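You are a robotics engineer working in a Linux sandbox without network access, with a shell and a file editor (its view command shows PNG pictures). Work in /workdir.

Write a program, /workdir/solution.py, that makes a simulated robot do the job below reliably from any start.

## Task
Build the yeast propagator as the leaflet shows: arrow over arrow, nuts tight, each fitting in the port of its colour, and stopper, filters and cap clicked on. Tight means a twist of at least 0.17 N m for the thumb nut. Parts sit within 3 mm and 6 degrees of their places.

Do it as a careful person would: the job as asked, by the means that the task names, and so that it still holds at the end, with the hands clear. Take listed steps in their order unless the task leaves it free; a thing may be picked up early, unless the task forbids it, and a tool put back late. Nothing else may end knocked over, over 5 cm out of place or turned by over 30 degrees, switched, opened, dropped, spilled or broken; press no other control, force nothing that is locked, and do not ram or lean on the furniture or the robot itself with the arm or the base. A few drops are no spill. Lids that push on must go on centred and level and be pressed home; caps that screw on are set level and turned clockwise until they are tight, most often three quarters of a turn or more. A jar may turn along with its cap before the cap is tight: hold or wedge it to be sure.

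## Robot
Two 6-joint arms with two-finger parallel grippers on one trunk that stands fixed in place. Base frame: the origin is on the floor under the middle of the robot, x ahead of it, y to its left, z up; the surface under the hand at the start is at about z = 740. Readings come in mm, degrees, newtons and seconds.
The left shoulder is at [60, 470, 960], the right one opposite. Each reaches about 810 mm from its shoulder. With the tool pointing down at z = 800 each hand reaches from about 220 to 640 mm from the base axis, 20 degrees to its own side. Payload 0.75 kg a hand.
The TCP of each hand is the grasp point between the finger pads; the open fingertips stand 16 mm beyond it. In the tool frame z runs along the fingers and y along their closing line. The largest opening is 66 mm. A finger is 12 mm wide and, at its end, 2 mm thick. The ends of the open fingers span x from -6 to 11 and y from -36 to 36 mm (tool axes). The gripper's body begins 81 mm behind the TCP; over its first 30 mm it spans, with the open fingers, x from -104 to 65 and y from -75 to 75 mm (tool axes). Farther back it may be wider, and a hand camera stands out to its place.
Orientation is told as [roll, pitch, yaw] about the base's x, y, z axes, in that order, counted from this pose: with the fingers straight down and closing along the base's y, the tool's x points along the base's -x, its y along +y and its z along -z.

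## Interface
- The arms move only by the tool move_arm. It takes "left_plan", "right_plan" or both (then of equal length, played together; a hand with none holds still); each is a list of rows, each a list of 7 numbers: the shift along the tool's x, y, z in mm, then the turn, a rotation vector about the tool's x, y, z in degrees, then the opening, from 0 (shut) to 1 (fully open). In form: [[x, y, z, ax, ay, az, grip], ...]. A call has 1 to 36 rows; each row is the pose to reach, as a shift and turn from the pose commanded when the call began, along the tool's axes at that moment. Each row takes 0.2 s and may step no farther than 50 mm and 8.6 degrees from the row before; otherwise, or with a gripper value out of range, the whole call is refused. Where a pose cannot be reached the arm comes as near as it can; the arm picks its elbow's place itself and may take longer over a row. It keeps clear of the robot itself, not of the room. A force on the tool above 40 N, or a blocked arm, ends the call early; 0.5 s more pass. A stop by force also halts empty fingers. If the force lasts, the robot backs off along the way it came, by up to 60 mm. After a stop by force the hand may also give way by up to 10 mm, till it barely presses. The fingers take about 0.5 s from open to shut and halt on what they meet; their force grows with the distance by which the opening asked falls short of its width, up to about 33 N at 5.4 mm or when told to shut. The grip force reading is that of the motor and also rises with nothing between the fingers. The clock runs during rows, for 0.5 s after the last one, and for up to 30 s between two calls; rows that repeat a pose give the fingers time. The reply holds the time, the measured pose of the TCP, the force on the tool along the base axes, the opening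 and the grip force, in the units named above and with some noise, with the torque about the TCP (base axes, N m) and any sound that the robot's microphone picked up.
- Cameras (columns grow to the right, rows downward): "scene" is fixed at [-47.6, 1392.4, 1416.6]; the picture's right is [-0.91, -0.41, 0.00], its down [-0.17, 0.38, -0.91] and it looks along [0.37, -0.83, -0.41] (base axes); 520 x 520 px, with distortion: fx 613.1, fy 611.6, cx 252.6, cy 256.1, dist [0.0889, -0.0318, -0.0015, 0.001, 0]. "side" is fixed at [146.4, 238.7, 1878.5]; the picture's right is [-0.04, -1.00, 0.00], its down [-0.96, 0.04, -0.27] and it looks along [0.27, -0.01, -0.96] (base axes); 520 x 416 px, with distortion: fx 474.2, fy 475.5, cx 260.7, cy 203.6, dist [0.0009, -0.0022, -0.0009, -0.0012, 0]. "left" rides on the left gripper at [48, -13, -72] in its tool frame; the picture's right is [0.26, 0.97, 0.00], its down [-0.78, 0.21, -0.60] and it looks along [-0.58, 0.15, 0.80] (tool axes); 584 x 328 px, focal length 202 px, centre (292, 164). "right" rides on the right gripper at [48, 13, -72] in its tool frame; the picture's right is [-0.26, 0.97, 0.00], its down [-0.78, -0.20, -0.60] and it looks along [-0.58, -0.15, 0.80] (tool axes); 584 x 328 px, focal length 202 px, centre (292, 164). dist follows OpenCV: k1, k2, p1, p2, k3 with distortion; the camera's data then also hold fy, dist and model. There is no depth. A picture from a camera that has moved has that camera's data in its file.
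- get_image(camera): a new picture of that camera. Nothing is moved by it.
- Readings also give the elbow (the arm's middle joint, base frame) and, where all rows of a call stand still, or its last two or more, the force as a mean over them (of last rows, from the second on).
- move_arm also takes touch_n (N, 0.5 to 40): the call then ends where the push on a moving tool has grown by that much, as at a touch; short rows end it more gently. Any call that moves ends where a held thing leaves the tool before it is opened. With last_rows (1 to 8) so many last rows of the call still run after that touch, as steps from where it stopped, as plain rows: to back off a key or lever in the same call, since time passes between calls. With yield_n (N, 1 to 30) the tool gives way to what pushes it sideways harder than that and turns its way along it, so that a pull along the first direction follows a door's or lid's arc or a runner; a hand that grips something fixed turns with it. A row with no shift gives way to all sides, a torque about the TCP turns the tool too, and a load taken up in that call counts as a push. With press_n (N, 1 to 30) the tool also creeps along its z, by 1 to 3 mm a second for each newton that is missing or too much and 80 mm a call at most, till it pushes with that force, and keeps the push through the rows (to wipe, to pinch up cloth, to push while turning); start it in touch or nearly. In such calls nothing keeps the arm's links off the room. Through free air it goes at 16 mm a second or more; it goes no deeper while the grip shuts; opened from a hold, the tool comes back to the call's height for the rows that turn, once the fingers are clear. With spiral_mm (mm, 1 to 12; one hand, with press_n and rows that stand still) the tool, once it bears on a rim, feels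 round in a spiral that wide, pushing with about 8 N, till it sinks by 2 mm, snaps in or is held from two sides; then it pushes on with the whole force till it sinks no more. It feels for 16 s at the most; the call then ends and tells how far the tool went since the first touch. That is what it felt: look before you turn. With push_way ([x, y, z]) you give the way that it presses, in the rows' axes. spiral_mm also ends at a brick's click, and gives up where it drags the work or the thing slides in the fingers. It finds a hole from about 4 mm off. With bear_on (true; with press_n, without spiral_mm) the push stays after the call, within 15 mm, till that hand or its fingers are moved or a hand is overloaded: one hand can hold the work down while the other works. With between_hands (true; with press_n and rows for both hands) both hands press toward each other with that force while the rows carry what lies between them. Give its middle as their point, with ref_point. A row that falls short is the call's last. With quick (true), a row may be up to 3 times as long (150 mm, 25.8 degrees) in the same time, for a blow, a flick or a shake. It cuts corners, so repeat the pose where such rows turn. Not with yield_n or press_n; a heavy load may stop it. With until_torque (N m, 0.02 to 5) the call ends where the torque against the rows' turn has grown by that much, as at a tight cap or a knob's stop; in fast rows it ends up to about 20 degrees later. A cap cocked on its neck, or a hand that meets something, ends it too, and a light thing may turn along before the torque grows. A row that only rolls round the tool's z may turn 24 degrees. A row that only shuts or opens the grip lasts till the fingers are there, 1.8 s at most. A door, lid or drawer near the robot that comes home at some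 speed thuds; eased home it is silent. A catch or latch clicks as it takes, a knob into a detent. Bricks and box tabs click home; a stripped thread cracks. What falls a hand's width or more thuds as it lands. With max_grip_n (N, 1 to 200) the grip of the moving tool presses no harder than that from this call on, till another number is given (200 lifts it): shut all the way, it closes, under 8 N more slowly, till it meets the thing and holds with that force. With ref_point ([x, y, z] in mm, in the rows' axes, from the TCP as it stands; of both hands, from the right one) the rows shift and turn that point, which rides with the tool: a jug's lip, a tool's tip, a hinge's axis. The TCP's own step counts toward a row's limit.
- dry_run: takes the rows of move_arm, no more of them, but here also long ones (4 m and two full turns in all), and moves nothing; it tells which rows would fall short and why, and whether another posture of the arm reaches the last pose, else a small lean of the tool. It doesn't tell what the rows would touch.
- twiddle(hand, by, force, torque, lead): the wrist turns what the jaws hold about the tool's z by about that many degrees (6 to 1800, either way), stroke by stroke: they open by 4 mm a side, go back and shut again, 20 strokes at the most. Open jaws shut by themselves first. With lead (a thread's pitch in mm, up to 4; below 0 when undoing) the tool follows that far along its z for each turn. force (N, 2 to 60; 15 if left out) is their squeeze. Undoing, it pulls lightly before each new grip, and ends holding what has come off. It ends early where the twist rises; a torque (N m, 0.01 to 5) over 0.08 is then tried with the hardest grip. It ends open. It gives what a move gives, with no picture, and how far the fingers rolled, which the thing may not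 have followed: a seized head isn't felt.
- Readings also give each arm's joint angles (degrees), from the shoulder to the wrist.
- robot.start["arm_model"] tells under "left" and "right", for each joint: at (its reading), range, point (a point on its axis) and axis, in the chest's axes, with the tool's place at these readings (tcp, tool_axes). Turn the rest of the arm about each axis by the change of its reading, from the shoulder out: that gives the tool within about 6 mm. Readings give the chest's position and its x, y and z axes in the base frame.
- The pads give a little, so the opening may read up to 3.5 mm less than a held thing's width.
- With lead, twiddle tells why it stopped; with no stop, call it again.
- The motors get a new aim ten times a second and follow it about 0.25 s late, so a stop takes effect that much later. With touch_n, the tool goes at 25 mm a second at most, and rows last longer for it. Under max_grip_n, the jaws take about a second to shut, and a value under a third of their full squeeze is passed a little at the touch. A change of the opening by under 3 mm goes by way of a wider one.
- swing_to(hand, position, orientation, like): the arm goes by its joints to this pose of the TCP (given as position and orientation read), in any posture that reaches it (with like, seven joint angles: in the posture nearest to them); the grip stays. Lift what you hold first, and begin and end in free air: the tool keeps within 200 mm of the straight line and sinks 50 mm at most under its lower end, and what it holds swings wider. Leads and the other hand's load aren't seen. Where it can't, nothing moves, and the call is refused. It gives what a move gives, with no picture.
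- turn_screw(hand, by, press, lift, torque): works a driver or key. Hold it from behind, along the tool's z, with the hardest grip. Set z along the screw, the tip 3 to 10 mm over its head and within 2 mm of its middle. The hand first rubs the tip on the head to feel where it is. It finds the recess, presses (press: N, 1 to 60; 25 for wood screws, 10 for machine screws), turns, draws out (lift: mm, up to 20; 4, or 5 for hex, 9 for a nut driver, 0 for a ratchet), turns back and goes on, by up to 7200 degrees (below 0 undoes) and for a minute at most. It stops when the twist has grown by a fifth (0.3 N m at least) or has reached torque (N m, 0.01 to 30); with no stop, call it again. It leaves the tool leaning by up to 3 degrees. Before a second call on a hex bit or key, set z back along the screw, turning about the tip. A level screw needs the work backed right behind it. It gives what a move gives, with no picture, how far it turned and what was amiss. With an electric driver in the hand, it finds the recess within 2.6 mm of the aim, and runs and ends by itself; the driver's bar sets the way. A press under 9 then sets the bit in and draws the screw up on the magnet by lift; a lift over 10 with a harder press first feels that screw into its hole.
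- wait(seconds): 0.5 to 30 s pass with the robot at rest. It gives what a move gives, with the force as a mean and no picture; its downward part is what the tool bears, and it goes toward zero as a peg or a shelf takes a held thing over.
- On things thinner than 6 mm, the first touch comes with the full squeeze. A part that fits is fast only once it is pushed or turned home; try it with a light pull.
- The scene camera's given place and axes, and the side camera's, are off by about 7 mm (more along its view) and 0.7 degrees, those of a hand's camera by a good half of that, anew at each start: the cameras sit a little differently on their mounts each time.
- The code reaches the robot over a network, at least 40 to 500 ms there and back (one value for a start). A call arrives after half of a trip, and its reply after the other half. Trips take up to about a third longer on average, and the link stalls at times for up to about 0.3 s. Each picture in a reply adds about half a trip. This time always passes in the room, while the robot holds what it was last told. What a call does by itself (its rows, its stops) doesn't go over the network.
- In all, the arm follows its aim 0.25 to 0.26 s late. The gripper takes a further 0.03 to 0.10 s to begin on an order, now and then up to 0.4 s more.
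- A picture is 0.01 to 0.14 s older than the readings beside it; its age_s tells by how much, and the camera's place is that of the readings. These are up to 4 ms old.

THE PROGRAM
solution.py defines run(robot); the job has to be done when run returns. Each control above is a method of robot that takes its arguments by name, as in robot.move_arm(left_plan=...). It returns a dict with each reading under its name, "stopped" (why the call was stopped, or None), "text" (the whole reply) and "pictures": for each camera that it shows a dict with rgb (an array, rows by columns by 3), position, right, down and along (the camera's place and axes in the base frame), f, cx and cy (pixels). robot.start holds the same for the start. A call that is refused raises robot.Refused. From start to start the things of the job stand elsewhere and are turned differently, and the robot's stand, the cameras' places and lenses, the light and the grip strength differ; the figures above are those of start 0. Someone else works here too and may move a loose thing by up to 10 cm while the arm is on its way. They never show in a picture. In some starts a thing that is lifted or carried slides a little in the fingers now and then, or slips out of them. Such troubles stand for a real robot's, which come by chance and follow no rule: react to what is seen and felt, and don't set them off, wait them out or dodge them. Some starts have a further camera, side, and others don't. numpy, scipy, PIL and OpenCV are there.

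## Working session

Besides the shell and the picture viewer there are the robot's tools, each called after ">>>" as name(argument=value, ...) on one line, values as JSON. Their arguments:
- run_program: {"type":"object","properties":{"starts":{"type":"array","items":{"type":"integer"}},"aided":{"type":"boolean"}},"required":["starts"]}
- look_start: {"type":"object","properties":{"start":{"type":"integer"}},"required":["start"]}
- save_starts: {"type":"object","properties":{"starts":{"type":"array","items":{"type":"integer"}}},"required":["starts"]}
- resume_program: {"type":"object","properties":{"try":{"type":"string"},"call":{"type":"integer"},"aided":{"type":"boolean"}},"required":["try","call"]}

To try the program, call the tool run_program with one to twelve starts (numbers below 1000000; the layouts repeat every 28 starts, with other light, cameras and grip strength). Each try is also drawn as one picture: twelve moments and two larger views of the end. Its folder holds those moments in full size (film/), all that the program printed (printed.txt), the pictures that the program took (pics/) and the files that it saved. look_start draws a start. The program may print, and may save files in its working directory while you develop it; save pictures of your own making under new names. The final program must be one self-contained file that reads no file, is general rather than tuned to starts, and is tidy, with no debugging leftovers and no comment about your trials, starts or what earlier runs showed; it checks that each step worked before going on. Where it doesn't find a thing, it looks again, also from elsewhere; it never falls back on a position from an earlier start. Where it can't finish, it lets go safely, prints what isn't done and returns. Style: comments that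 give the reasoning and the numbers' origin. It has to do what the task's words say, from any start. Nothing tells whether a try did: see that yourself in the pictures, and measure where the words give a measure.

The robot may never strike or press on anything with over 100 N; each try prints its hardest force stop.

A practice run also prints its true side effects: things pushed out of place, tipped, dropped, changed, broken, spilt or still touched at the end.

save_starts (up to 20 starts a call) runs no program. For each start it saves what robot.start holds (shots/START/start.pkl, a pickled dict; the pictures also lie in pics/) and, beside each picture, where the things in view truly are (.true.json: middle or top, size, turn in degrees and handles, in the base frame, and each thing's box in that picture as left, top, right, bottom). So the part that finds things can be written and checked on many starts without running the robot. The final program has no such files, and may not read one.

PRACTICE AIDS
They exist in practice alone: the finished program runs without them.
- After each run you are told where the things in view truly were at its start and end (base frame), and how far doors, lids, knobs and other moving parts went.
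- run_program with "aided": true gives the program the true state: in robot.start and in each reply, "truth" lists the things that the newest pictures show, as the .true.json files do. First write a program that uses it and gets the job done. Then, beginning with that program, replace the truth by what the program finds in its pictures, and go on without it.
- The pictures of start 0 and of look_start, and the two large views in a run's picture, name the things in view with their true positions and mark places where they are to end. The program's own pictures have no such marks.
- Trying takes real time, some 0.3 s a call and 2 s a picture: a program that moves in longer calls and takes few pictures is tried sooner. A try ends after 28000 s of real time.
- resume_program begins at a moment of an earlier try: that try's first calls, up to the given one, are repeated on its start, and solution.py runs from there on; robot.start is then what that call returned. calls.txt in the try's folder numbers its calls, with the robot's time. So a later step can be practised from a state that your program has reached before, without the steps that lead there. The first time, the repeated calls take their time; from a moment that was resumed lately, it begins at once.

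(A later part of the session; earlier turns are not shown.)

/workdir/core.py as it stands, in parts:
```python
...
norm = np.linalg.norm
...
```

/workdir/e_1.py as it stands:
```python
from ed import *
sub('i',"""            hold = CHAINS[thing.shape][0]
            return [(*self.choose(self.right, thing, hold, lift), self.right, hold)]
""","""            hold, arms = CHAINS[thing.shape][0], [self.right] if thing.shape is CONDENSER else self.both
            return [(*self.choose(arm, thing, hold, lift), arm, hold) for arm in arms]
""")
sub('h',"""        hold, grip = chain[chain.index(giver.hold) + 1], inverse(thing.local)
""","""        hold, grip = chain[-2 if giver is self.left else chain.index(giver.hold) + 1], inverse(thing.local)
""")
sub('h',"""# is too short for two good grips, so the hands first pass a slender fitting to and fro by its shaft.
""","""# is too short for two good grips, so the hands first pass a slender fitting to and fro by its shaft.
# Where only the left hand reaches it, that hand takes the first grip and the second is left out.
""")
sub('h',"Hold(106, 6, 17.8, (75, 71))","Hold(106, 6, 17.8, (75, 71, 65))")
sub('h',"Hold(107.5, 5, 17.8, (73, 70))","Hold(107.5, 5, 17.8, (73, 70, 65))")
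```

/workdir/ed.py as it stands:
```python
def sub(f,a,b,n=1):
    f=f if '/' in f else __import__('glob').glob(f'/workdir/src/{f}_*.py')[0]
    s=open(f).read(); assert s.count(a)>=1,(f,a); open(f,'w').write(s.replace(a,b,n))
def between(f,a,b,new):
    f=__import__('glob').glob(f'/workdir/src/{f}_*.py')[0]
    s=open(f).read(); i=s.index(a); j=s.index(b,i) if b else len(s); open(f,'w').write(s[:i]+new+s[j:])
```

>>> run_program(starts=[85,78,64,65,66,67,68,69,70,71,72,73])

```text
start 85: the program ran to its end; ended at 1893 s after 1185 calls; force stops 0; side effects: none; picture: runs/042_start85/film.png
truly, at the start (base frame, mm): propagator stand middle [532.0, 326.0, 821.0], turned -86.0 degrees; culture vessel middle [370.0, 542.0, 792.0], turned -95.0 degrees; baffle cage middle [330.0, 179.0, 782.0], turned -79.0 degrees; impeller middle [316.0, 64.0, 754.0], turned -91.0 degrees; impeller middle [308.0, -6.0, 754.0], turned -91.0 degrees; vessel gasket middle [372.0, 726.0, 746.0], turned -85.0 degrees; head plate middle [559.0, 592.0, 754.0], turned -91.0 degrees; acidity probe middle [630.0, 150.0, 820.0], turned -100.0 degrees; oxygen probe middle [622.0, 105.0, 820.0], turned -100.0 degrees; temperature probe middle [613.0, 59.0, 820.0], turned -100.0 degrees; air pipe middle [605.0, 14.0, 815.0], turned -100.0 degrees; sample pipe middle [597.0, -31.0, 815.0], turned -100.0 degrees; exhaust condenser middle [588.0, -76.0, 867.0], turned -100.0 degrees; thumb nut middle [397.0, 54.0, 752.0], turned 1.0 degrees; thumb nut middle [509.0, 38.0, 752.0], turned -10.0 degrees; thumb nut middle [352.0, -68.0, 752.0], turned 24.0 degrees
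truly, at the end (base frame, mm): propagator stand middle [531.0, 327.0, 821.0], turned -88.0 degrees; culture vessel middle [532.0, 328.0, 826.0], turned -123.0 degrees; baffle cage middle [531.0, 327.0, 821.0], turned -88.0 degrees; impeller middle [531.0, 327.0, 805.0], turned -28.0 degrees; impeller middle [531.0, 326.0, 833.0], turned -28.0 degrees; vessel gasket middle [532.0, 327.0, 877.0], turned -143.0 degrees; head plate middle [531.0, 327.0, 897.0], turned -88.0 degrees; acidity probe middle [568.0, 350.0, 869.0], turned -68.0 degrees; oxygen probe middle [570.0, 307.0, 869.0], turned -127.0 degrees; temperature probe middle [533.0, 284.0, 869.0], turned -97.0 degrees; air pipe middle [529.0, 370.0, 864.0], turned 82.0 degrees; sample pipe middle [494.0, 304.0, 864.0], turned -78.0 degrees; exhaust condenser middle [531.0, 327.0, 930.0], turned 53.0 degrees; thumb nut middle [481.0, 393.0, 901.0], turned -52.0 degrees; thumb nut middle [614.0, 330.0, 901.0], turned -40.0 degrees; thumb nut middle [486.0, 258.0, 901.0], turned 20.0 degrees
The propagator is built.

start 78: the program ran to its end; ended at 2093 s after 1195 calls; force stops 0; side effects: none; picture: runs/042_start78/film.png
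truly, at the start (base frame, mm): propagator stand middle [526.0, 336.0, 821.0], turned -89.0 degrees; culture vessel middle [330.0, 521.0, 792.0], turned -96.0 degrees; baffle cage middle [332.0, 223.0, 782.0], turned -87.0 degrees; impeller middle [297.0, 48.0, 754.0], turned -117.0 degrees; impeller middle [292.0, -50.0, 754.0], turned -78.0 degrees; vessel gasket middle [336.0, 712.0, 746.0], turned -80.0 degrees; head plate middle [542.0, 643.0, 754.0], turned -95.0 degrees; acidity probe middle [619.0, 158.0, 820.0], turned -101.0 degrees; oxygen probe middle [611.0, 113.0, 820.0], turned -101.0 degrees; temperature probe middle [602.0, 67.0, 820.0], turned -101.0 degrees; air pipe middle [594.0, 22.0, 815.0], turned -101.0 degrees; sample pipe middle [585.0, -23.0, 815.0], turned -101.0 degrees; exhaust condenser middle [577.0, -68.0, 867.0], turned -101.0 degrees; thumb nut middle [379.0, 64.0, 752.0], turned 10.0 degrees; thumb nut middle [307.0, 116.0, 752.0], turned 18.0 degrees; thumb nut middle [377.0, -76.0, 752.0], turned 14.0 degrees
truly, at the end (base frame, mm): propagator stand middle [526.0, 336.0, 821.0], turned -89.0 degrees; culture vessel middle [527.0, 337.0, 826.0], turned -126.0 degrees; baffle cage middle [527.0, 336.0, 821.0], turned -89.0 degrees; impeller middle [527.0, 336.0, 805.0], turned -90.0 degrees; impeller middle [528.0, 336.0, 833.0], turned -89.0 degrees; vessel gasket middle [526.0, 337.0, 877.0], turned -137.0 degrees; head plate middle [527.0, 336.0, 897.0], turned -89.0 degrees; acidity probe middle [563.0, 358.0, 869.0], turned -79.0 degrees; oxygen probe middle [564.0, 315.0, 869.0], turned -129.0 degrees; temperature probe middle [528.0, 292.0, 869.0], turned -98.0 degrees; air pipe middle [526.0, 378.0, 864.0], turned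 60.0 degrees; sample pipe middle [490.0, 313.0, 864.0], turned -89.0 degrees; exhaust condenser middle [527.0, 335.0, 930.0], turned 50.0 degrees; thumb nut middle [478.0, 403.0, 901.0], turned 6.0 degrees; thumb nut middle [609.0, 338.0, 901.0], turned 9.0 degrees; thumb nut middle [480.0, 267.0, 901.0], turned 4.0 degrees
the nut 2 is not where it was; trying again
The propagator is built.

start 64: the simulator could not run this start; take another

start 65: the program ran to its end; ended at 2361 s after 1431 calls; force stops 0; side effects: none; picture: runs/042_start65/film.png
truly, at the start (base frame, mm): propagator stand middle [490.0, 150.0, 821.0], turned -90.0 degrees; culture vessel middle [351.0, 351.0, 792.0], turned -93.0 degrees; baffle cage middle [316.0, 53.0, 782.0], turned -89.0 degrees; impeller middle [321.0, -130.0, 754.0], turned -85.0 degrees; impeller middle [317.0, -200.0, 754.0], turned -92.0 degrees; vessel gasket middle [343.0, 530.0, 746.0], turned -89.0 degrees; head plate middle [548.0, 422.0, 754.0], turned -86.0 degrees; acidity probe middle [609.0, -2.0, 820.0], turned -86.0 degrees; oxygen probe middle [612.0, -48.0, 820.0], turned -86.0 degrees; temperature probe middle [615.0, -93.0, 820.0], turned -86.0 degrees; air pipe middle [618.0, -139.0, 815.0], turned -86.0 degrees; sample pipe middle [621.0, -185.0, 815.0], turned -86.0 degrees; exhaust condenser middle [624.0, -231.0, 867.0], turned -86.0 degrees; thumb nut middle [312.0, -59.0, 752.0], turned -8.0 degrees; thumb nut middle [413.0, -105.0, 752.0], turned -21.0 degrees; thumb nut middle [428.0, -173.0, 752.0], turned -18.0 degrees
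truly, at the end (base frame, mm): propagator stand middle [491.0, 151.0, 821.0], turned -90.0 degrees; culture vessel middle [492.0, 150.0, 826.0], turned -112.0 degrees; baffle cage middle [491.0, 149.0, 821.0], turned -90.0 degrees; impeller middle [491.0, 149.0, 805.0], turned -30.0 degrees; impeller middle [491.0, 150.0, 833.0], turned -30.0 degrees; vessel gasket middle [492.0, 150.0, 877.0], turned -147.0 degrees; head plate middle [492.0, 151.0, 897.0], turned -90.0 degrees; acidity probe middle [529.0, 172.0, 869.0], turned 39.0 degrees; oxygen probe middle [529.0, 129.0, 869.0], turned 40.0 degrees; temperature probe middle [492.0, 108.0, 869.0], turned 34.0 degrees; air pipe middle [492.0, 193.0, 864.0], turned 50.0 degrees; sample pipe middle [455.0, 129.0, 864.0], turned 58.0 degrees; exhaust condenser middle [492.0, 151.0, 930.0], turned 30.0 degrees; thumb nut middle [574.0, 151.0, 901.0], turned -48.0 degrees; thumb nut middle [444.0, 219.0, 901.0], turned -39.0 degrees; thumb nut middle [444.0, 83.0, 901.0], turned -36.0 degrees
The propagator is built.

start 66: the simulator could not run this start; take another

start 67: the program ran to its end; ended at 2155 s after 1333 calls; force stops 0; side effects: none; picture: runs/042_start67/film.png
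truly, at the start (base frame, mm): propagator stand middle [535.0, 251.0, 821.0], turned -89.0 degrees; culture vessel middle [343.0, 428.0, 792.0], turned -84.0 degrees; baffle cage middle [336.0, 129.0, 782.0], turned -81.0 degrees; impeller middle [330.0, -49.0, 754.0], turned -100.0 degrees; impeller middle [330.0, -152.0, 754.0], turned -65.0 degrees; vessel gasket middle [335.0, 632.0, 746.0], turned -98.0 degrees; head plate middle [540.0, 557.0, 754.0], turned -86.0 degrees; acidity probe middle [565.0, 78.0, 820.0], turned -76.0 degrees; oxygen probe middle [576.0, 33.0, 820.0], turned -76.0 degrees; temperature probe middle [587.0, -11.0, 820.0], turned -76.0 degrees; air pipe middle [598.0, -56.0, 815.0], turned -76.0 degrees; sample pipe middle [609.0, -101.0, 815.0], turned -76.0 degrees; exhaust condenser middle [620.0, -145.0, 867.0], turned -76.0 degrees; thumb nut middle [403.0, -15.0, 752.0], turned 18.0 degrees; thumb nut middle [338.0, 15.0, 752.0], turned -5.0 degrees; thumb nut middle [424.0, -105.0, 752.0], turned -3.0 degrees
truly, at the end (base frame, mm): propagator stand middle [537.0, 253.0, 821.0], turned -91.0 degrees; culture vessel middle [538.0, 253.0, 826.0], turned -104.0 degrees; baffle cage middle [539.0, 252.0, 821.0], turned -90.0 degrees; impeller middle [539.0, 253.0, 833.0], turned -30.0 degrees; impeller middle [539.0, 252.0, 805.0], turned -30.0 degrees; vessel gasket middle [538.0, 253.0, 877.0], turned -169.0 degrees; head plate middle [538.0, 254.0, 897.0], turned -91.0 degrees; acidity probe middle [575.0, 275.0, 869.0], turned -60.0 degrees; oxygen probe middle [575.0, 232.0, 869.0], turned -119.0 degrees; temperature probe middle [537.0, 211.0, 869.0], turned 40.0 degrees; air pipe middle [539.0, 297.0, 864.0], turned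 60.0 degrees; sample pipe middle [501.0, 233.0, 864.0], turned 60.0 degrees; exhaust condenser middle [539.0, 254.0, 930.0], turned 50.0 degrees; thumb nut middle [620.0, 253.0, 901.0], turned 6.0 degrees; thumb nut middle [489.0, 186.0, 901.0], turned -7.0 degrees; thumb nut middle [491.0, 322.0, 901.0], turned 7.0 degrees
the impeller 1 is not where it was; trying again
the oxygen probe is not where it was; trying again
The propagator is built.

start 68: the program ran to its end; ended at 2219 s after 1321 calls; force stops 0; side effects: none; picture: runs/042_start68/film.png
truly, at the start (base frame, mm): propagator stand middle [531.0, 241.0, 821.0], turned -82.0 degrees; culture vessel middle [330.0, 423.0, 792.0], turned -91.0 degrees; baffle cage middle [330.0, 95.0, 782.0], turned -108.0 degrees; impeller middle [330.0, -49.0, 754.0], turned -87.0 degrees; impeller middle [280.0, -164.0, 754.0], turned -86.0 degrees; vessel gasket middle [484.0, 695.0, 746.0], turned -95.0 degrees; head plate middle [554.0, 485.0, 754.0], turned -97.0 degrees; acidity probe middle [614.0, 20.0, 820.0], turned -102.0 degrees; oxygen probe middle [604.0, -25.0, 820.0], turned -102.0 degrees; temperature probe middle [595.0, -70.0, 820.0], turned -102.0 degrees; air pipe middle [585.0, -115.0, 815.0], turned -102.0 degrees; sample pipe middle [575.0, -160.0, 815.0], turned -102.0 degrees; exhaust condenser middle [565.0, -205.0, 867.0], turned -102.0 degrees; thumb nut middle [402.0, -29.0, 752.0], turned -10.0 degrees; thumb nut middle [392.0, -105.0, 752.0], turned 0.0 degrees; thumb nut middle [337.0, -160.0, 752.0], turned -17.0 degrees
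truly, at the end (base frame, mm): propagator stand middle [530.0, 242.0, 821.0], turned -84.0 degrees; culture vessel middle [530.0, 241.0, 826.0], turned -114.0 degrees; baffle cage middle [532.0, 241.0, 821.0], turned -84.0 degrees; impeller middle [532.0, 242.0, 833.0], turned -24.0 degrees; impeller middle [532.0, 242.0, 805.0], turned -24.0 degrees; vessel gasket middle [531.0, 242.0, 877.0], turned -138.0 degrees; head plate middle [531.0, 242.0, 897.0], turned -84.0 degrees; acidity probe middle [566.0, 267.0, 869.0], turned -114.0 degrees; oxygen probe middle [571.0, 225.0, 869.0], turned -113.0 degrees; temperature probe middle [536.0, 199.0, 869.0], turned 12.0 degrees; air pipe middle [527.0, 285.0, 864.0], turned 42.0 degrees; sample pipe middle [497.0, 217.0, 864.0], turned 65.0 degrees; exhaust condenser middle [531.0, 242.0, 930.0], turned 46.0 degrees; thumb nut middle [491.0, 170.0, 901.0], turned -33.0 degrees; thumb nut middle [613.0, 251.0, 901.0], turned 13.0 degrees; thumb nut middle [476.0, 305.0, 901.0], turned -2.0 degrees
The propagator is built.

start 69: the program ran to its end; ended at 2365 s after 1181 calls; force stops 0; side effects: none; picture: runs/042_start69/film.png
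truly, at the start (base frame, mm): propagator stand middle [490.0, 150.0, 821.0], turned -90.0 degrees; culture vessel middle [352.0, 363.0, 792.0], turned -88.0 degrees; baffle cage middle [347.0, -20.0, 782.0], turned -90.0 degrees; impeller middle [309.0, -132.0, 754.0], turned -108.0 degrees; impeller middle [295.0, -268.0, 754.0], turned -107.0 degrees; vessel gasket middle [364.0, 577.0, 746.0], turned -92.0 degrees; head plate middle [554.0, 423.0, 754.0], turned -87.0 degrees; acidity probe middle [637.0, -45.0, 820.0], turned -111.0 degrees; oxygen probe middle [620.0, -88.0, 820.0], turned -111.0 degrees; temperature probe middle [604.0, -131.0, 820.0], turned -111.0 degrees; air pipe middle [588.0, -174.0, 815.0], turned -111.0 degrees; sample pipe middle [571.0, -217.0, 815.0], turned -111.0 degrees; exhaust condenser middle [555.0, -260.0, 867.0], turned -111.0 degrees; thumb nut middle [419.0, -118.0, 752.0], turned 17.0 degrees; thumb nut middle [399.0, -215.0, 752.0], turned -18.0 degrees; thumb nut middle [475.0, -298.0, 752.0], turned 38.0 degrees
truly, at the end (base frame, mm): propagator stand middle [490.0, 152.0, 821.0], turned -92.0 degrees; culture vessel middle [491.0, 152.0, 826.0], turned -111.0 degrees; baffle cage middle [491.0, 152.0, 821.0], turned -92.0 degrees; impeller middle [490.0, 152.0, 805.0], turned -92.0 degrees; impeller middle [491.0, 152.0, 833.0], turned -32.0 degrees; vessel gasket middle [491.0, 152.0, 877.0], turned -153.0 degrees; head plate middle [490.0, 152.0, 897.0], turned -91.0 degrees; acidity probe middle [637.0, -45.0, 820.0], turned -111.0 degrees; oxygen probe middle [620.0, -88.0, 820.0], turned -111.0 degrees; temperature probe middle [604.0, -131.0, 820.0], turned -111.0 degrees; air pipe middle [92.0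, 207.0, 51.0], turned 143.0 degrees; sample pipe middle [453.0, 132.0, 864.0], turned 59.0 degrees; exhaust condenser middle [555.0, -260.0, 867.0], turned -111.0 degrees; thumb nut middle [440.0, 86.0, 901.0], turned -9.0 degrees; thumb nut middle [573.0, 150.0, 901.0], turned -4.0 degrees; thumb nut middle [444.0, 221.0, 901.0], turned 126.0 degrees
the left arm was stopped: stopped in row 10 (left hand): the held thing left the tool; the commanded pose is now the measured one; trying again
the air pipe is nowhere to be seen; trying again
the air pipe is nowhere to be seen; trying again
the air pipe is nowhere to be seen; trying again
the air pipe is nowhere to be seen; trying again
Stopped, since the air pipe is nowhere to be seen. Not done: air pipe, temperature probe, oxygen probe, acidity probe, condenser, cap, air filter, exhaust filter

start 70: the program ran to its end; ended at 2406 s after 1380 calls; force stops 0; side effects: none; picture: runs/042_start70/film.png
truly, at the start (base frame, mm): propagator stand middle [521.0, 253.0, 821.0], turned -90.0 degrees; culture vessel middle [336.0, 446.0, 792.0], turned -88.0 degrees; baffle cage middle [329.0, 91.0, 782.0], turned -81.0 degrees; impeller middle [330.0, -56.0, 754.0], turned -103.0 degrees; impeller middle [306.0, -142.0, 754.0], turned -63.0 degrees; vessel gasket middle [338.0, 612.0, 746.0], turned -92.0 degrees; head plate middle [550.0, 550.0, 754.0], turned -95.0 degrees; acidity probe middle [613.0, 24.0, 820.0], turned -98.0 degrees; oxygen probe middle [606.0, -21.0, 820.0], turned -98.0 degrees; temperature probe middle [600.0, -67.0, 820.0], turned -98.0 degrees; air pipe middle [594.0, -112.0, 815.0], turned -98.0 degrees; sample pipe middle [588.0, -158.0, 815.0], turned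 -98.0 degrees; exhaust condenser middle [581.0, -203.0, 867.0], turned -98.0 degrees; thumb nut middle [400.0, -24.0, 752.0], turned 11.0 degrees; thumb nut middle [407.0, -103.0, 752.0], turned -17.0 degrees; thumb nut middle [485.0, -198.0, 752.0], turned 37.0 degrees
truly, at the end (base frame, mm): propagator stand middle [521.0, 253.0, 821.0], turned -90.0 degrees; culture vessel middle [521.0, 253.0, 826.0], turned -117.0 degrees; baffle cage middle [520.0, 254.0, 821.0], turned -90.0 degrees; impeller middle [520.0, 254.0, 805.0], turned -90.0 degrees; impeller middle [520.0, 254.0, 833.0], turned -30.0 degrees; vessel gasket middle [520.0, 253.0, 877.0], turned -151.0 degrees; head plate middle [521.0, 253.0, 897.0], turned -90.0 degrees; acidity probe middle [558.0, 274.0, 869.0], turned -100.0 degrees; oxygen probe middle [558.0, 232.0, 869.0], turned -120.0 degrees; temperature probe middle [521.0, 210.0, 869.0], turned 49.0 degrees; air pipe middle [521.0, 296.0, 864.0], turned 48.0 degrees; sample pipe middle [483.0, 232.0, 864.0], turned 61.0 degrees; exhaust condenser middle [520.0, 253.0, 930.0], turned 39.0 degrees; thumb nut middle [473.0, 185.0, 901.0], turned -51.0 degrees; thumb nut middle [473.0, 321.0, 901.0], turned 71.0 degrees; air filter middle [521.0, 296.0, 935.0], turned -124.0 degrees
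The propagator is built.

start 71: the program ran to its end; ended at 2241 s after 1218 calls; force stops 0; side effects: none; picture: runs/042_start71/film.png
truly, at the start (base frame, mm): propagator stand middle [462.0, 257.0, 821.0], turned -91.0 degrees; culture vessel middle [357.0, 459.0, 792.0], turned -86.0 degrees; baffle cage middle [347.0, 80.0, 782.0], turned -90.0 degrees; impeller middle [292.0, -45.0, 754.0], turned -88.0 degrees; impeller middle [324.0, -124.0, 754.0], turned -96.0 degrees; vessel gasket middle [354.0, 632.0, 746.0], turned -87.0 degrees; head plate middle [554.0, 546.0, 754.0], turned -88.0 degrees; acidity probe middle [549.0, 80.0, 820.0], turned -77.0 degrees; oxygen probe middle [559.0, 35.0, 820.0], turned -77.0 degrees; temperature probe middle [569.0, -10.0, 820.0], turned -77.0 degrees; air pipe middle [580.0, -55.0, 815.0], turned -77.0 degrees; sample pipe middle [590.0, -99.0, 815.0], turned -77.0 degrees; exhaust condenser middle [600.0, -144.0, 867.0], turned -77.0 degrees; thumb nut middle [399.0, -42.0, 752.0], turned -17.0 degrees; thumb nut middle [392.0, -107.0, 752.0], turned 20.0 degrees; thumb nut middle [332.0, -188.0, 752.0], turned -37.0 degrees
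truly, at the end (base frame, mm): propagator stand middle [462.0, 257.0, 821.0], turned -91.0 degrees; culture vessel middle [463.0, 257.0, 826.0], turned -116.0 degrees; baffle cage middle [462.0, 257.0, 821.0], turned -91.0 degrees; impeller middle [462.0, 257.0, 833.0], turned -31.0 degrees; impeller middle [462.0, 257.0, 805.0], turned -30.0 degrees; vessel gasket middle [464.0, 256.0, 877.0], turned -164.0 degrees; head plate middle [462.0, 257.0, 897.0], turned -91.0 degrees; acidity probe middle [500.0, 278.0, 869.0], turned -51.0 degrees; oxygen probe middle [499.0, 234.0, 869.0], turned -72.0 degrees; temperature probe middle [462.0, 214.0, 869.0], turned 43.0 degrees; air pipe middle [463.0, 300.0, 864.0], turned 79.0 degrees; sample pipe middle [424.0, 237.0, 864.0], turned 59.0 degrees; exhaust condenser middle [463.0, 257.0, 930.0], turned 48.0 degrees; thumb nut middle [545.0, 256.0, 901.0], turned 93.0 degrees; thumb nut middle [413.0, 190.0, 901.0], turned -5.0 degrees; thumb nut middle [416.0, 326.0, 901.0], turned -29.0 degrees
the gasket is not where it was; trying again
The propagator is built.

start 72: the program ran to its end; ended at 2057 s after 1250 calls; force stops 0; side effects: none; picture: runs/042_start72/film.png
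truly, at the start (base frame, mm): propagator stand middle [482.0, 256.0, 821.0], turned -89.0 degrees; culture vessel middle [350.0, 454.0, 792.0], turned -93.0 degrees; baffle cage middle [318.0, 74.0, 782.0], turned -88.0 degrees; impeller middle [335.0, -43.0, 754.0], turned -83.0 degrees; impeller middle [328.0, -115.0, 754.0], turned -94.0 degrees; vessel gasket middle [344.0, 666.0, 746.0], turned -101.0 degrees; head plate middle [547.0, 579.0, 754.0], turned -91.0 degrees; acidity probe middle [572.0, 39.0, 820.0], turned -82.0 degrees; oxygen probe middle [578.0, -6.0, 820.0], turned -82.0 degrees; temperature probe middle [585.0, -52.0, 820.0], turned -82.0 degrees; air pipe middle [592.0, -97.0, 815.0], turned -82.0 degrees; sample pipe middle [598.0, -143.0, 815.0], turned -82.0 degrees; exhaust condenser middle [605.0, -188.0, 867.0], turned -82.0 degrees; thumb nut middle [398.0, -20.0, 752.0], turned -8.0 degrees; thumb nut middle [424.0, -67.0, 752.0], turned -4.0 degrees; thumb nut middle [424.0, -201.0, 752.0], turned -37.0 degrees
truly, at the end (base frame, mm): propagator stand middle [482.0, 256.0, 821.0], turned -88.0 degrees; culture vessel middle [482.0, 257.0, 826.0], turned -122.0 degrees; baffle cage middle [483.0, 258.0, 821.0], turned -88.0 degrees; impeller middle [484.0, 258.0, 833.0], turned -28.0 degrees; impeller middle [483.0, 259.0, 805.0], turned -28.0 degrees; vessel gasket middle [482.0, 256.0, 877.0], turned -161.0 degrees; head plate middle [482.0, 255.0, 897.0], turned -89.0 degrees; acidity probe middle [518.0, 278.0, 869.0], turned -82.0 degrees; oxygen probe middle [519.0, 235.0, 869.0], turned 39.0 degrees; temperature probe middle [483.0, 212.0, 869.0], turned 31.0 degrees; air pipe middle [481.0, 298.0, 864.0], turned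 52.0 degrees; sample pipe middle [445.0, 233.0, 864.0], turned 62.0 degrees; exhaust condenser middle [482.0, 255.0, 930.0], turned 42.0 degrees; thumb nut middle [432.0, 323.0, 901.0], turned 5.0 degrees; thumb nut middle [436.0, 187.0, 901.0], turned -17.0 degrees; thumb nut middle [565.0, 258.0, 901.0], turned -5.0 degrees
The propagator is built.

start 73: the simulator could not run this start; take another
```

```bash
cd /workdir; ls runs/042_start69 runs/042_start69/film | head -40; ls runs/042_start69/pics | wc -l; grep -n "left the tool" runs/042_start69/calls.txt | cut -c1-300; cat runs/042_start69/printed.txt | head -20; cp solution.py final_042.py
```

```text
runs/042_start69:
calls.txt
film
film.png
pics
printed.txt
solution.py

runs/042_start69/film:
00_0s.png
01_52s.png
02_128s.png
03_209s.png
04_328s.png
05_508s.png
06_783s.png
07_970s.png
08_1194s.png
09_1480s.png
10_2024s.png
11_2365s.png
680
the left arm was stopped: stopped in row 10 (left hand): the held thing left the tool; the commanded pose is now the measured one; trying again
the air pipe is nowhere to be seen; trying again
the air pipe is nowhere to be seen; trying again
the air pipe is nowhere to be seen; trying again
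the air pipe is nowhere to be seen; trying again
Stopped, since the air pipe is nowhere to be seen. Not done: air pipe, temperature probe, oxygen probe, acidity probe, condenser, cap, air filter, exhaust filter
```

View /workdir/runs/042_start69/film.png

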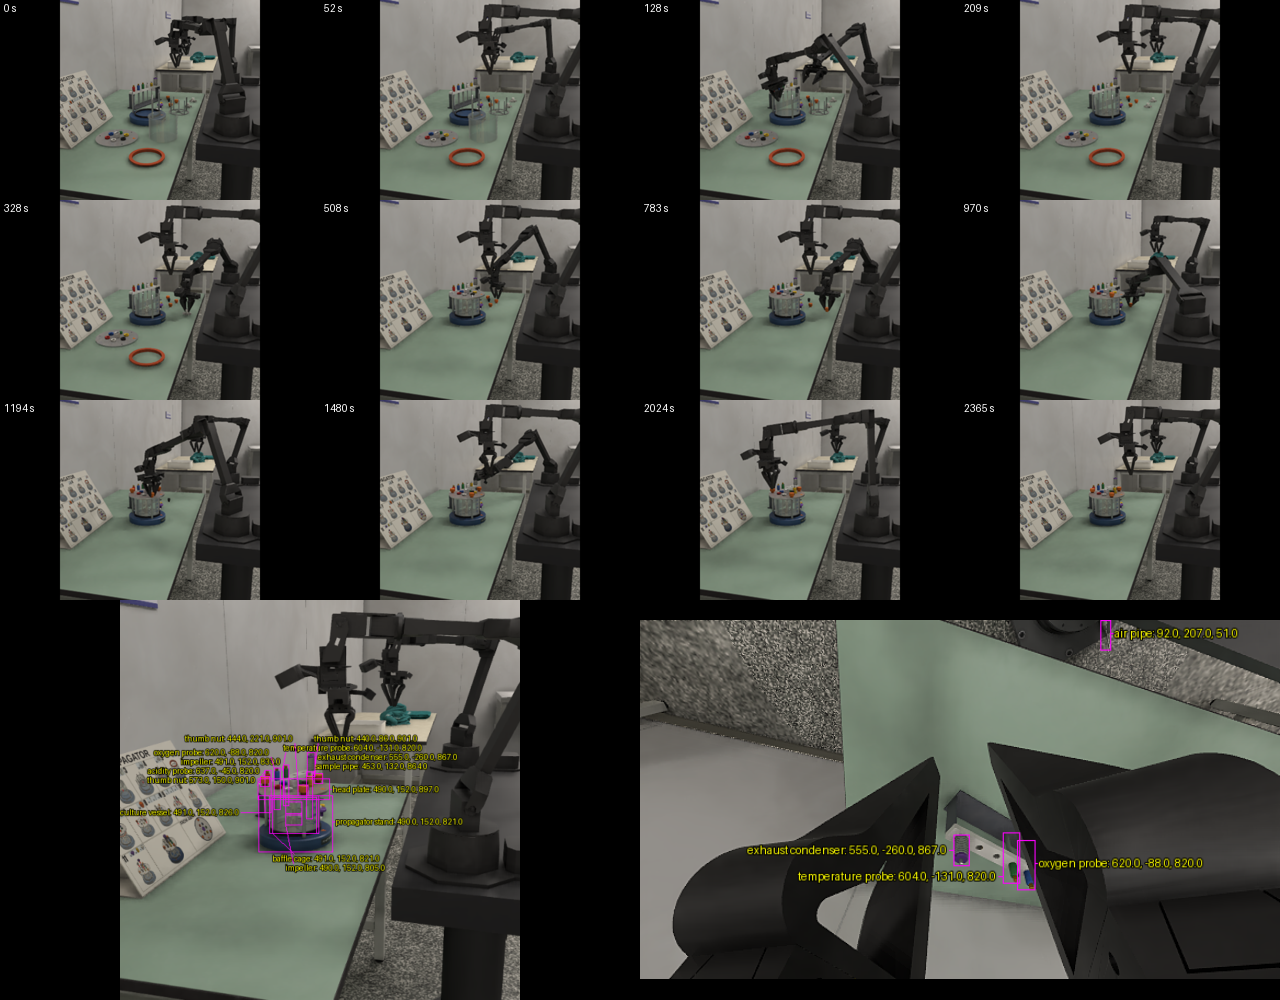

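```bash
cd /workdir && head -3 runs/042_start69/calls.txt | cut -c1-300; wc -l runs/042_start69/calls.txt; grep -n "wait" runs/042_start69/calls.txt | cut -c1-200; ls runs/042_start69/pics | sed -n '1,6p;400,420p'; ls -la --time-style=full-iso runs/042_start*/calls.txt | awk '{print $7,$9}'; ls -la --time-style=full-iso e_1.py
```

```text
1 1.4 s swing_to
2 3.6 s swing_to
3 6.2 s move_arm
1176 runs/042_start69/calls.txt
928:928 1727.4 s wait
980:980 1861.8 s wait
1029:1029 1984.0 s wait
1078:1078 2109.7 s wait
1127:1127 2239.6 s wait
000_left.json
000_left.png
000_right.json
000_right.png
000_scene.json
000_scene.png
287_right.png
292_left.json
292_left.png
293_right.json
293_right.png
297_left.json
297_left.png
298_right.json
298_right.png
300_left.json
300_left.png
302_left.json
302_left.png
308_left.json
308_left.png
311_left.json
311_left.png
312_right.json
312_right.png
315_left.json
315_left.png
00:00:00.000000000 runs/042_start65/calls.txt
00:00:00.000000000 runs/042_start67/calls.txt
00:00:00.000000000 runs/042_start68/calls.txt
00:00:00.000000000 runs/042_start69/calls.txt
00:00:00.000000000 runs/042_start70/calls.txt
00:00:00.000000000 runs/042_start71/calls.txt
00:00:00.000000000 runs/042_start72/calls.txt
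00:00:00.000000000 runs/042_start78/calls.txt
00:00:00.000000000 runs/042_start85/calls.txt
-rw-r--r-- 1 agent agent 1047 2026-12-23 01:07:15.063075324 +0000 e_1.py
```

```bash
cd /workdir && sed -n '895,935p' runs/042_start69/calls.txt; ls runs/042_start69/pics | grep png | awk -F_ '$1>=895 && $1<=945'
```

```text
895 1676.6 s move_arm
896 1677.0 s get_image
897 1677.6 s get_image
898 1680.8 s move_arm
899 1681.2 s get_image
900 1681.9 s get_image
901 1683.5 s swing_to
902 1686.4 s move_arm
903 1689.2 s move_arm
904 1692.1 s move_arm
905 1692.5 s get_image
906 1693.2 s get_image
907 1695.3 s move_arm
908 1696.9 s move_arm
909 1699.1 s move_arm
910 1699.6 s get_image
911 1700.2 s get_image
912 1704.3 s move_arm
913 1705.6 s swing_to
914 1707.0 s swing_to
915 1710.6 s move_arm
916 1711.1 s get_image
917 1711.8 s get_image
918 1713.3 s swing_to
919 1714.5 s swing_to
920 1715.0 s get_image
921 1715.6 s get_image
922 1717.7 s move_arm
923 1719.2 s move_arm
924 1721.4 s move_arm
925 1721.9 s get_image
926 1722.5 s get_image
927 1725.9 s move_arm
928 1727.4 s wait
929 1729.0 s move_arm
930 1730.7 s move_arm
931 1732.3 s move_arm
932 1737.3 s move_arm
933 1745.6 s move_arm
934 1747.2 s move_arm
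935 1747.6 s get_image
897_left.png
898_right.png
902_left.png
903_right.png
910_left.png
911_right.png
914_left.png
915_right.png
919_left.png
920_right.png
922_left.png
923_right.png
927_left.png
928_right.png
935_right.png
937_right.png
943_right.png
```

```bash
cd /workdir && cat > mont.py <<'E'
import sys,cv2,numpy as np,glob
d=sys.argv[1]; a,b=int(sys.argv[2]),int(sys.argv[3]); cols=int(sys.argv[4]) if len(sys.argv)>4 else 2
fs=sorted([f for f in glob.glob(f'runs/{d}/pics/*.png') if a<=int(f.split('/')[-1].split('_')[0])<=b],key=lambda f:int(f.split('/')[-1].split('_')[0]))
ims=[]
for f in fs:
    im=cv2.resize(cv2.imread(f),(584,328)); cv2.putText(im,f.split('/')[-1],(5,15),0,.5,(0,255,255),1); ims.append(im)
while len(ims)%cols: ims.append(ims[0]*0)
cv2.imwrite('v/a.png',np.vstack([np.hstack(ims[i:i+cols]) for i in range(0,len(ims),cols)]))
E
python mont.py 042_start69 914 928
```

```text
(no output)
```

View /workdir/v/a.png

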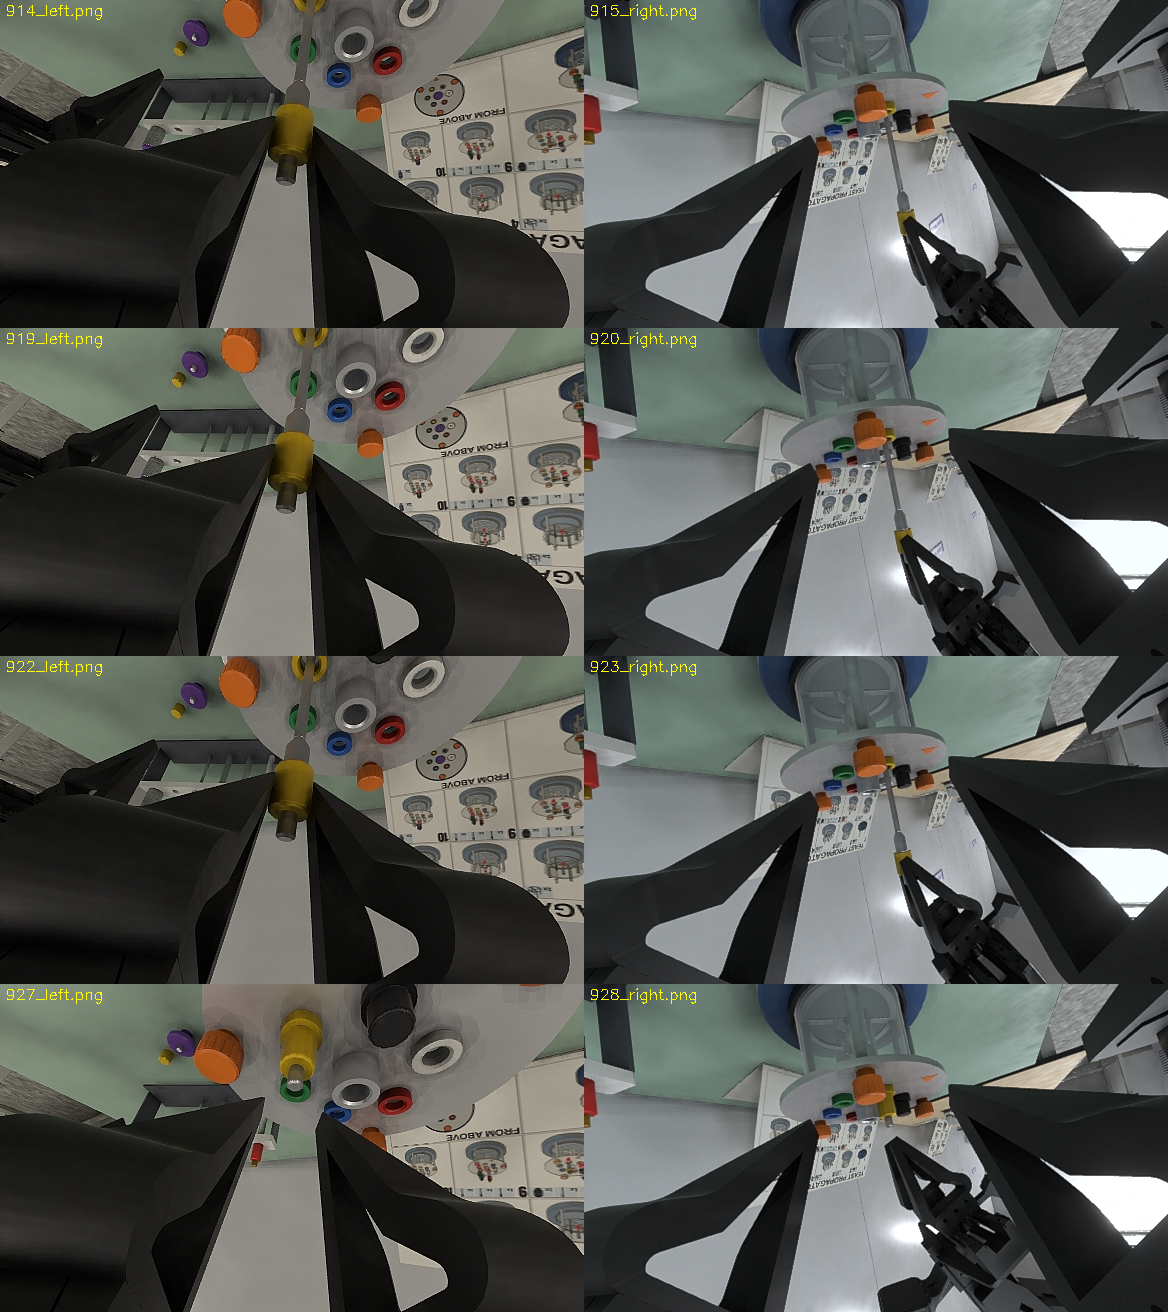

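```bash
cd /workdir && cat runs/042_start69/pics/927_left.json | head -c 600; echo; python - <<'E'
import glob
fs=sorted([f for f in glob.glob('runs/042_start69/pics/*.png') if not f.split('/')[-1].startswith('000')],key=lambda f:int(f.split('/')[-1].split('_')[0]))
cs=[l.split() for l in open('runs/042_start69/calls.txt') if 'get_image' in l]
print(len(fs),len(cs))
for f,c in zip(fs,cs):
    if 870<int(c[0])<945: print(f.split('/')[-1],c[:2])
E
```

```text
{"position": [385.3, 176.2, 999.8], "right": [0.4777, 0.8701, -0.1215], "down": [0.4147, -0.1014, 0.9043], "along": [0.7745, -0.4824, -0.4092], "f": 201.5, "cx": 292.0, "cy": 164.0, "age_s": 0.041}
336 336
943_right.png ['875', '1642.1']
950_right.png ['882', '1654.4']
955_left.png ['887', '1666.2']
956_right.png ['888', '1666.9']
959_left.png ['891', '1670.1']
960_right.png ['892', '1670.8']
964_left.png ['896', '1677.0']
965_right.png ['897', '1677.6']
967_left.png ['899', '1681.2']
968_right.png ['900', '1681.9']
976_left.png ['905', '1692.5']
977_right.png ['906', '1693.2']
981_left.png ['910', '1699.6']
982_right.png ['911', '1700.2']
987_left.png ['916', '1711.1']
988_right.png ['917', '1711.8']
991_left.png ['920', '1715.0']
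992_right.png ['921', '1715.6']
996_left.png ['925', '1721.9']
997_right.png ['926', '1722.5']
1007_right.png ['935', '1747.6']
1009_right.png ['937', '1752.9']
1011_right.png ['939', '1758.2']
1014_left.png ['942', '1767.6']
1016_left.png ['944', '1771.7']
```

```bash
cd /workdir && python mont.py 042_start69 976 997
```

```text
(no output)
```

View /workdir/v/a.png

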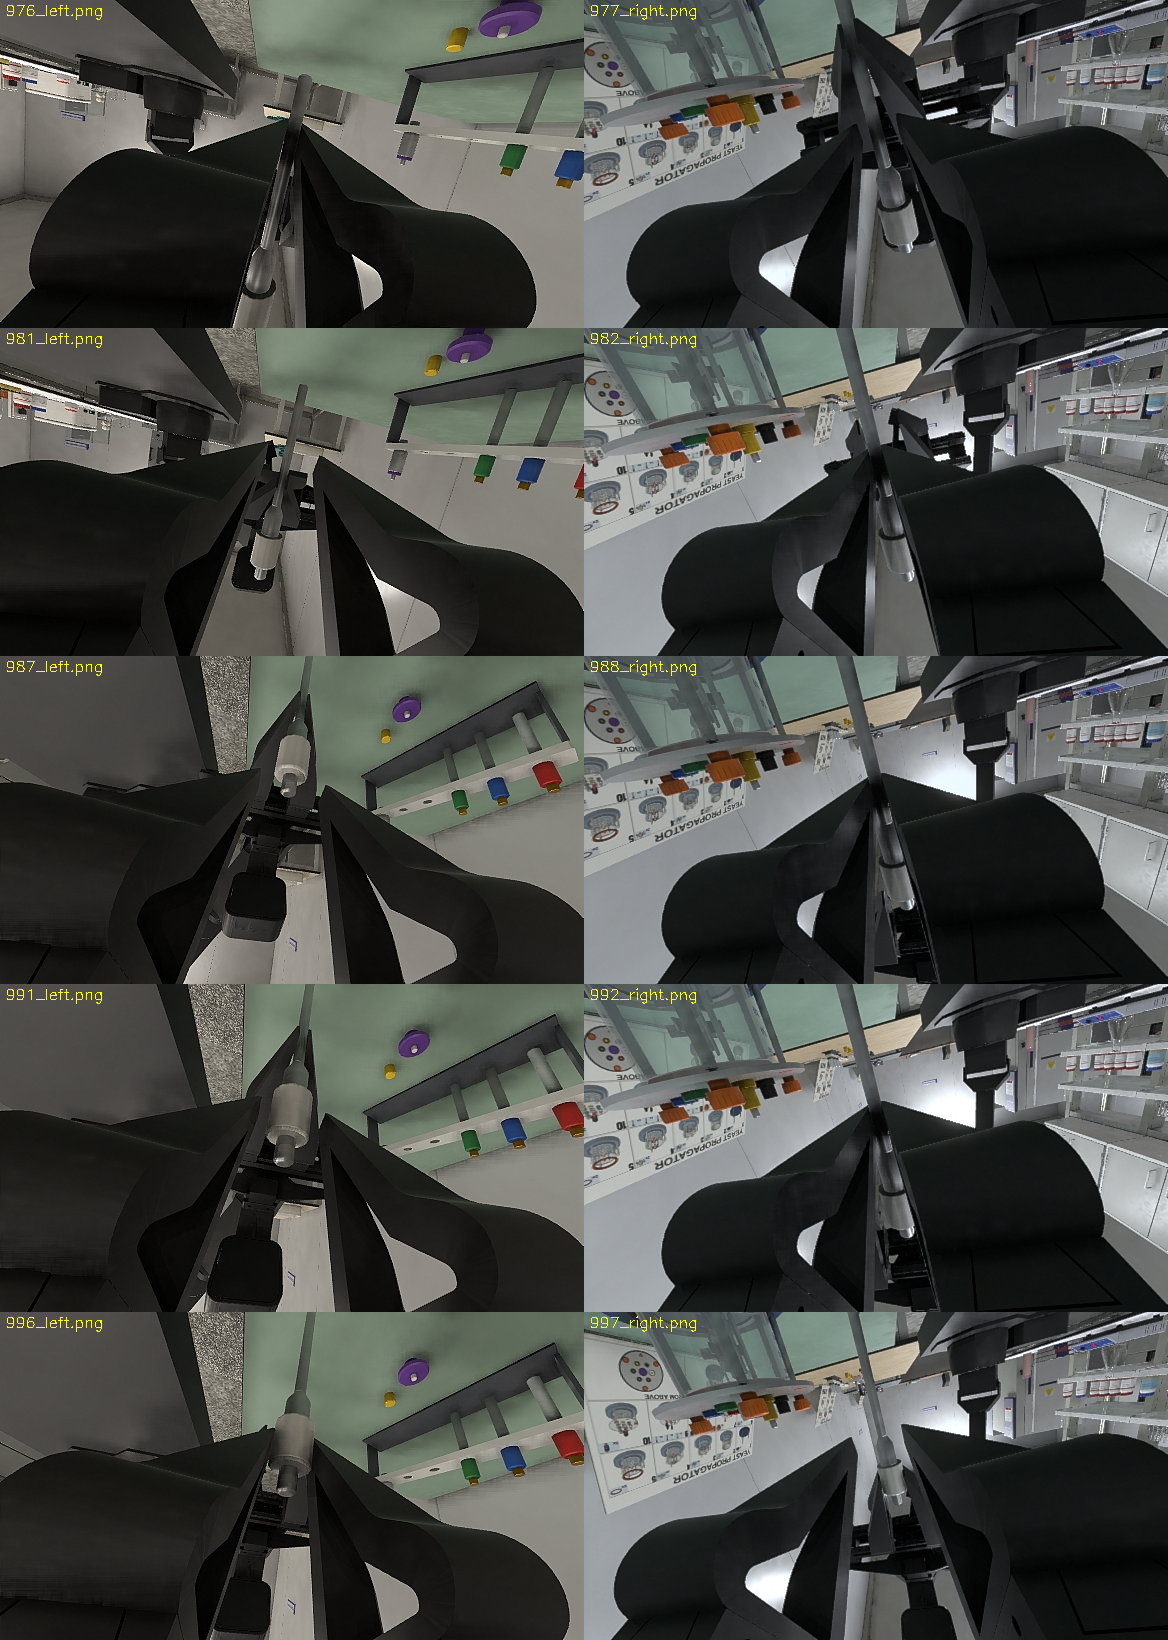

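```bash
cd /workdir && for d in runs/041_start* runs/039_start*; do echo "== $d"; grep -h " moved \|left the tool\|thud" $d/log.txt | cut -c1-150 | awk '{print}' | python -c "
import sys,re
import numpy as np
for l in sys.stdin:
    m=re.findall(r'\[([^\]]*)\]',l)
    if 'moved' in l and m:
        v=np.array(m[0].split(),float)
        if np.linalg.norm(v)<3.5: continue
    print(l.rstrip())
" | head -8; done
```

```text
== runs/041_start52
== runs/041_start53
== runs/041_start54
== runs/041_start55
 240 moved gasket 0.43 0.55 [ -0.82  -2.2  -15.65] [ 1.01 12.33 -1.1 ]
 244 moved gasket 0.36 0.84 [-3.58  1.82 -3.38] [-7.23  1.35  1.26]
1525 moved exhaust filter 0.42 0.83 [ 0.39  0.51 -3.64] [ 3.07 -3.89 -0.09]
== runs/041_start56
 995 moved oxygen probe 0.66 0.86 [-0.15  1.73 -4.17] [ 0.41  0.13 -0.  ]
== runs/041_start57
== runs/041_start58
  99 moved baffle cage 0.48 0.79 [ 0.28  0.01 -7.07] [-0.22 -0.21  0.4 ]
 246 moved gasket 0.33 0.89 [ 0.3  0.3 -8. ] [ 2.18 -0.62 -0.13]
 246 moved gasket 0.89 0.93 [ 0.3   0.32 -7.85] [ 2.34 -0.68  0.15]
== runs/041_start59
 169 moved impeller 2 0.72 0.86 [ 0.14 -0.76  4.34] [0.4  0.35 0.  ]
== runs/041_start60
1141 moved acidity probe 0.25 0.81 [14.08 -4.27  0.22] [-2.18 -7.33 -0.19]
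1141 moved acidity probe 0.81 0.84 [14.   -4.22  0.75] [-2.18 -7.34 -0.05]
== runs/041_start61
== runs/041_start62
 407 moved nut 2 0.52 0.69 [-3.27  0.75  1.65] [ 0.44  1.2  -0.05]
== runs/041_start63
 111 moved baffle cage 0.41 0.67 [-0.01  0.06 -4.81] [-0.1  -0.14 -0.4 ]
1007 moved temperature probe 0.69 0.85 [ 0.95  0.67 -4.58] [0.33 0.01 0.  ]
== runs/039_start40
== runs/039_start41
1149 moved cap 0.64 0.81 [-0.39  0.48 -4.58] [ 0.04 13.95  0.04]
== runs/039_start42
== runs/039_start43
== runs/039_start44
== runs/039_start45
== runs/039_start46
 939 TEXT move_arm heard: thud | stopped in row 15 (left hand): the held thing left the tool; the commanded pose is now the measured one
 939 TROUBLE Trouble('the left arm was stopped: stopped in row 15 (left hand): the held thing left the tool; the commanded pose is now the measured on
== runs/039_start47
1189 moved cap 0.61 0.83 [-3.35 -1.03  3.  ] [-0.31  5.57  0.01]
== runs/039_start48
 138 moved impeller 1 0.48 0.79 [-0.41  0.2  -5.81] [-0.27 -0.34 -0.08]
 138 moved impeller 1 0.79 0.81 [-0.19  0.1  -5.58] [-1.04 -1.69 -0.03]
== runs/039_start49
 100 moved baffle cage 0.48 0.78 [-3.83  1.04  0.15] [1.19 4.26 2.94]
== runs/039_start50
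== runs/039_start51
 903 moved temperature probe 0.54 0.67 [ 0.44 -0.52 -7.69] [-0.07 -0.3   0.15]
 911 moved temperature probe 0.67 0.92 [-0.06  0.9  -5.46] [-0.34  0.13 -0.01]
 999 moved temperature probe 0.75 0.93 [ 0.17  2.45 -3.47] [ 0.87 -0.04  0.  ]
```

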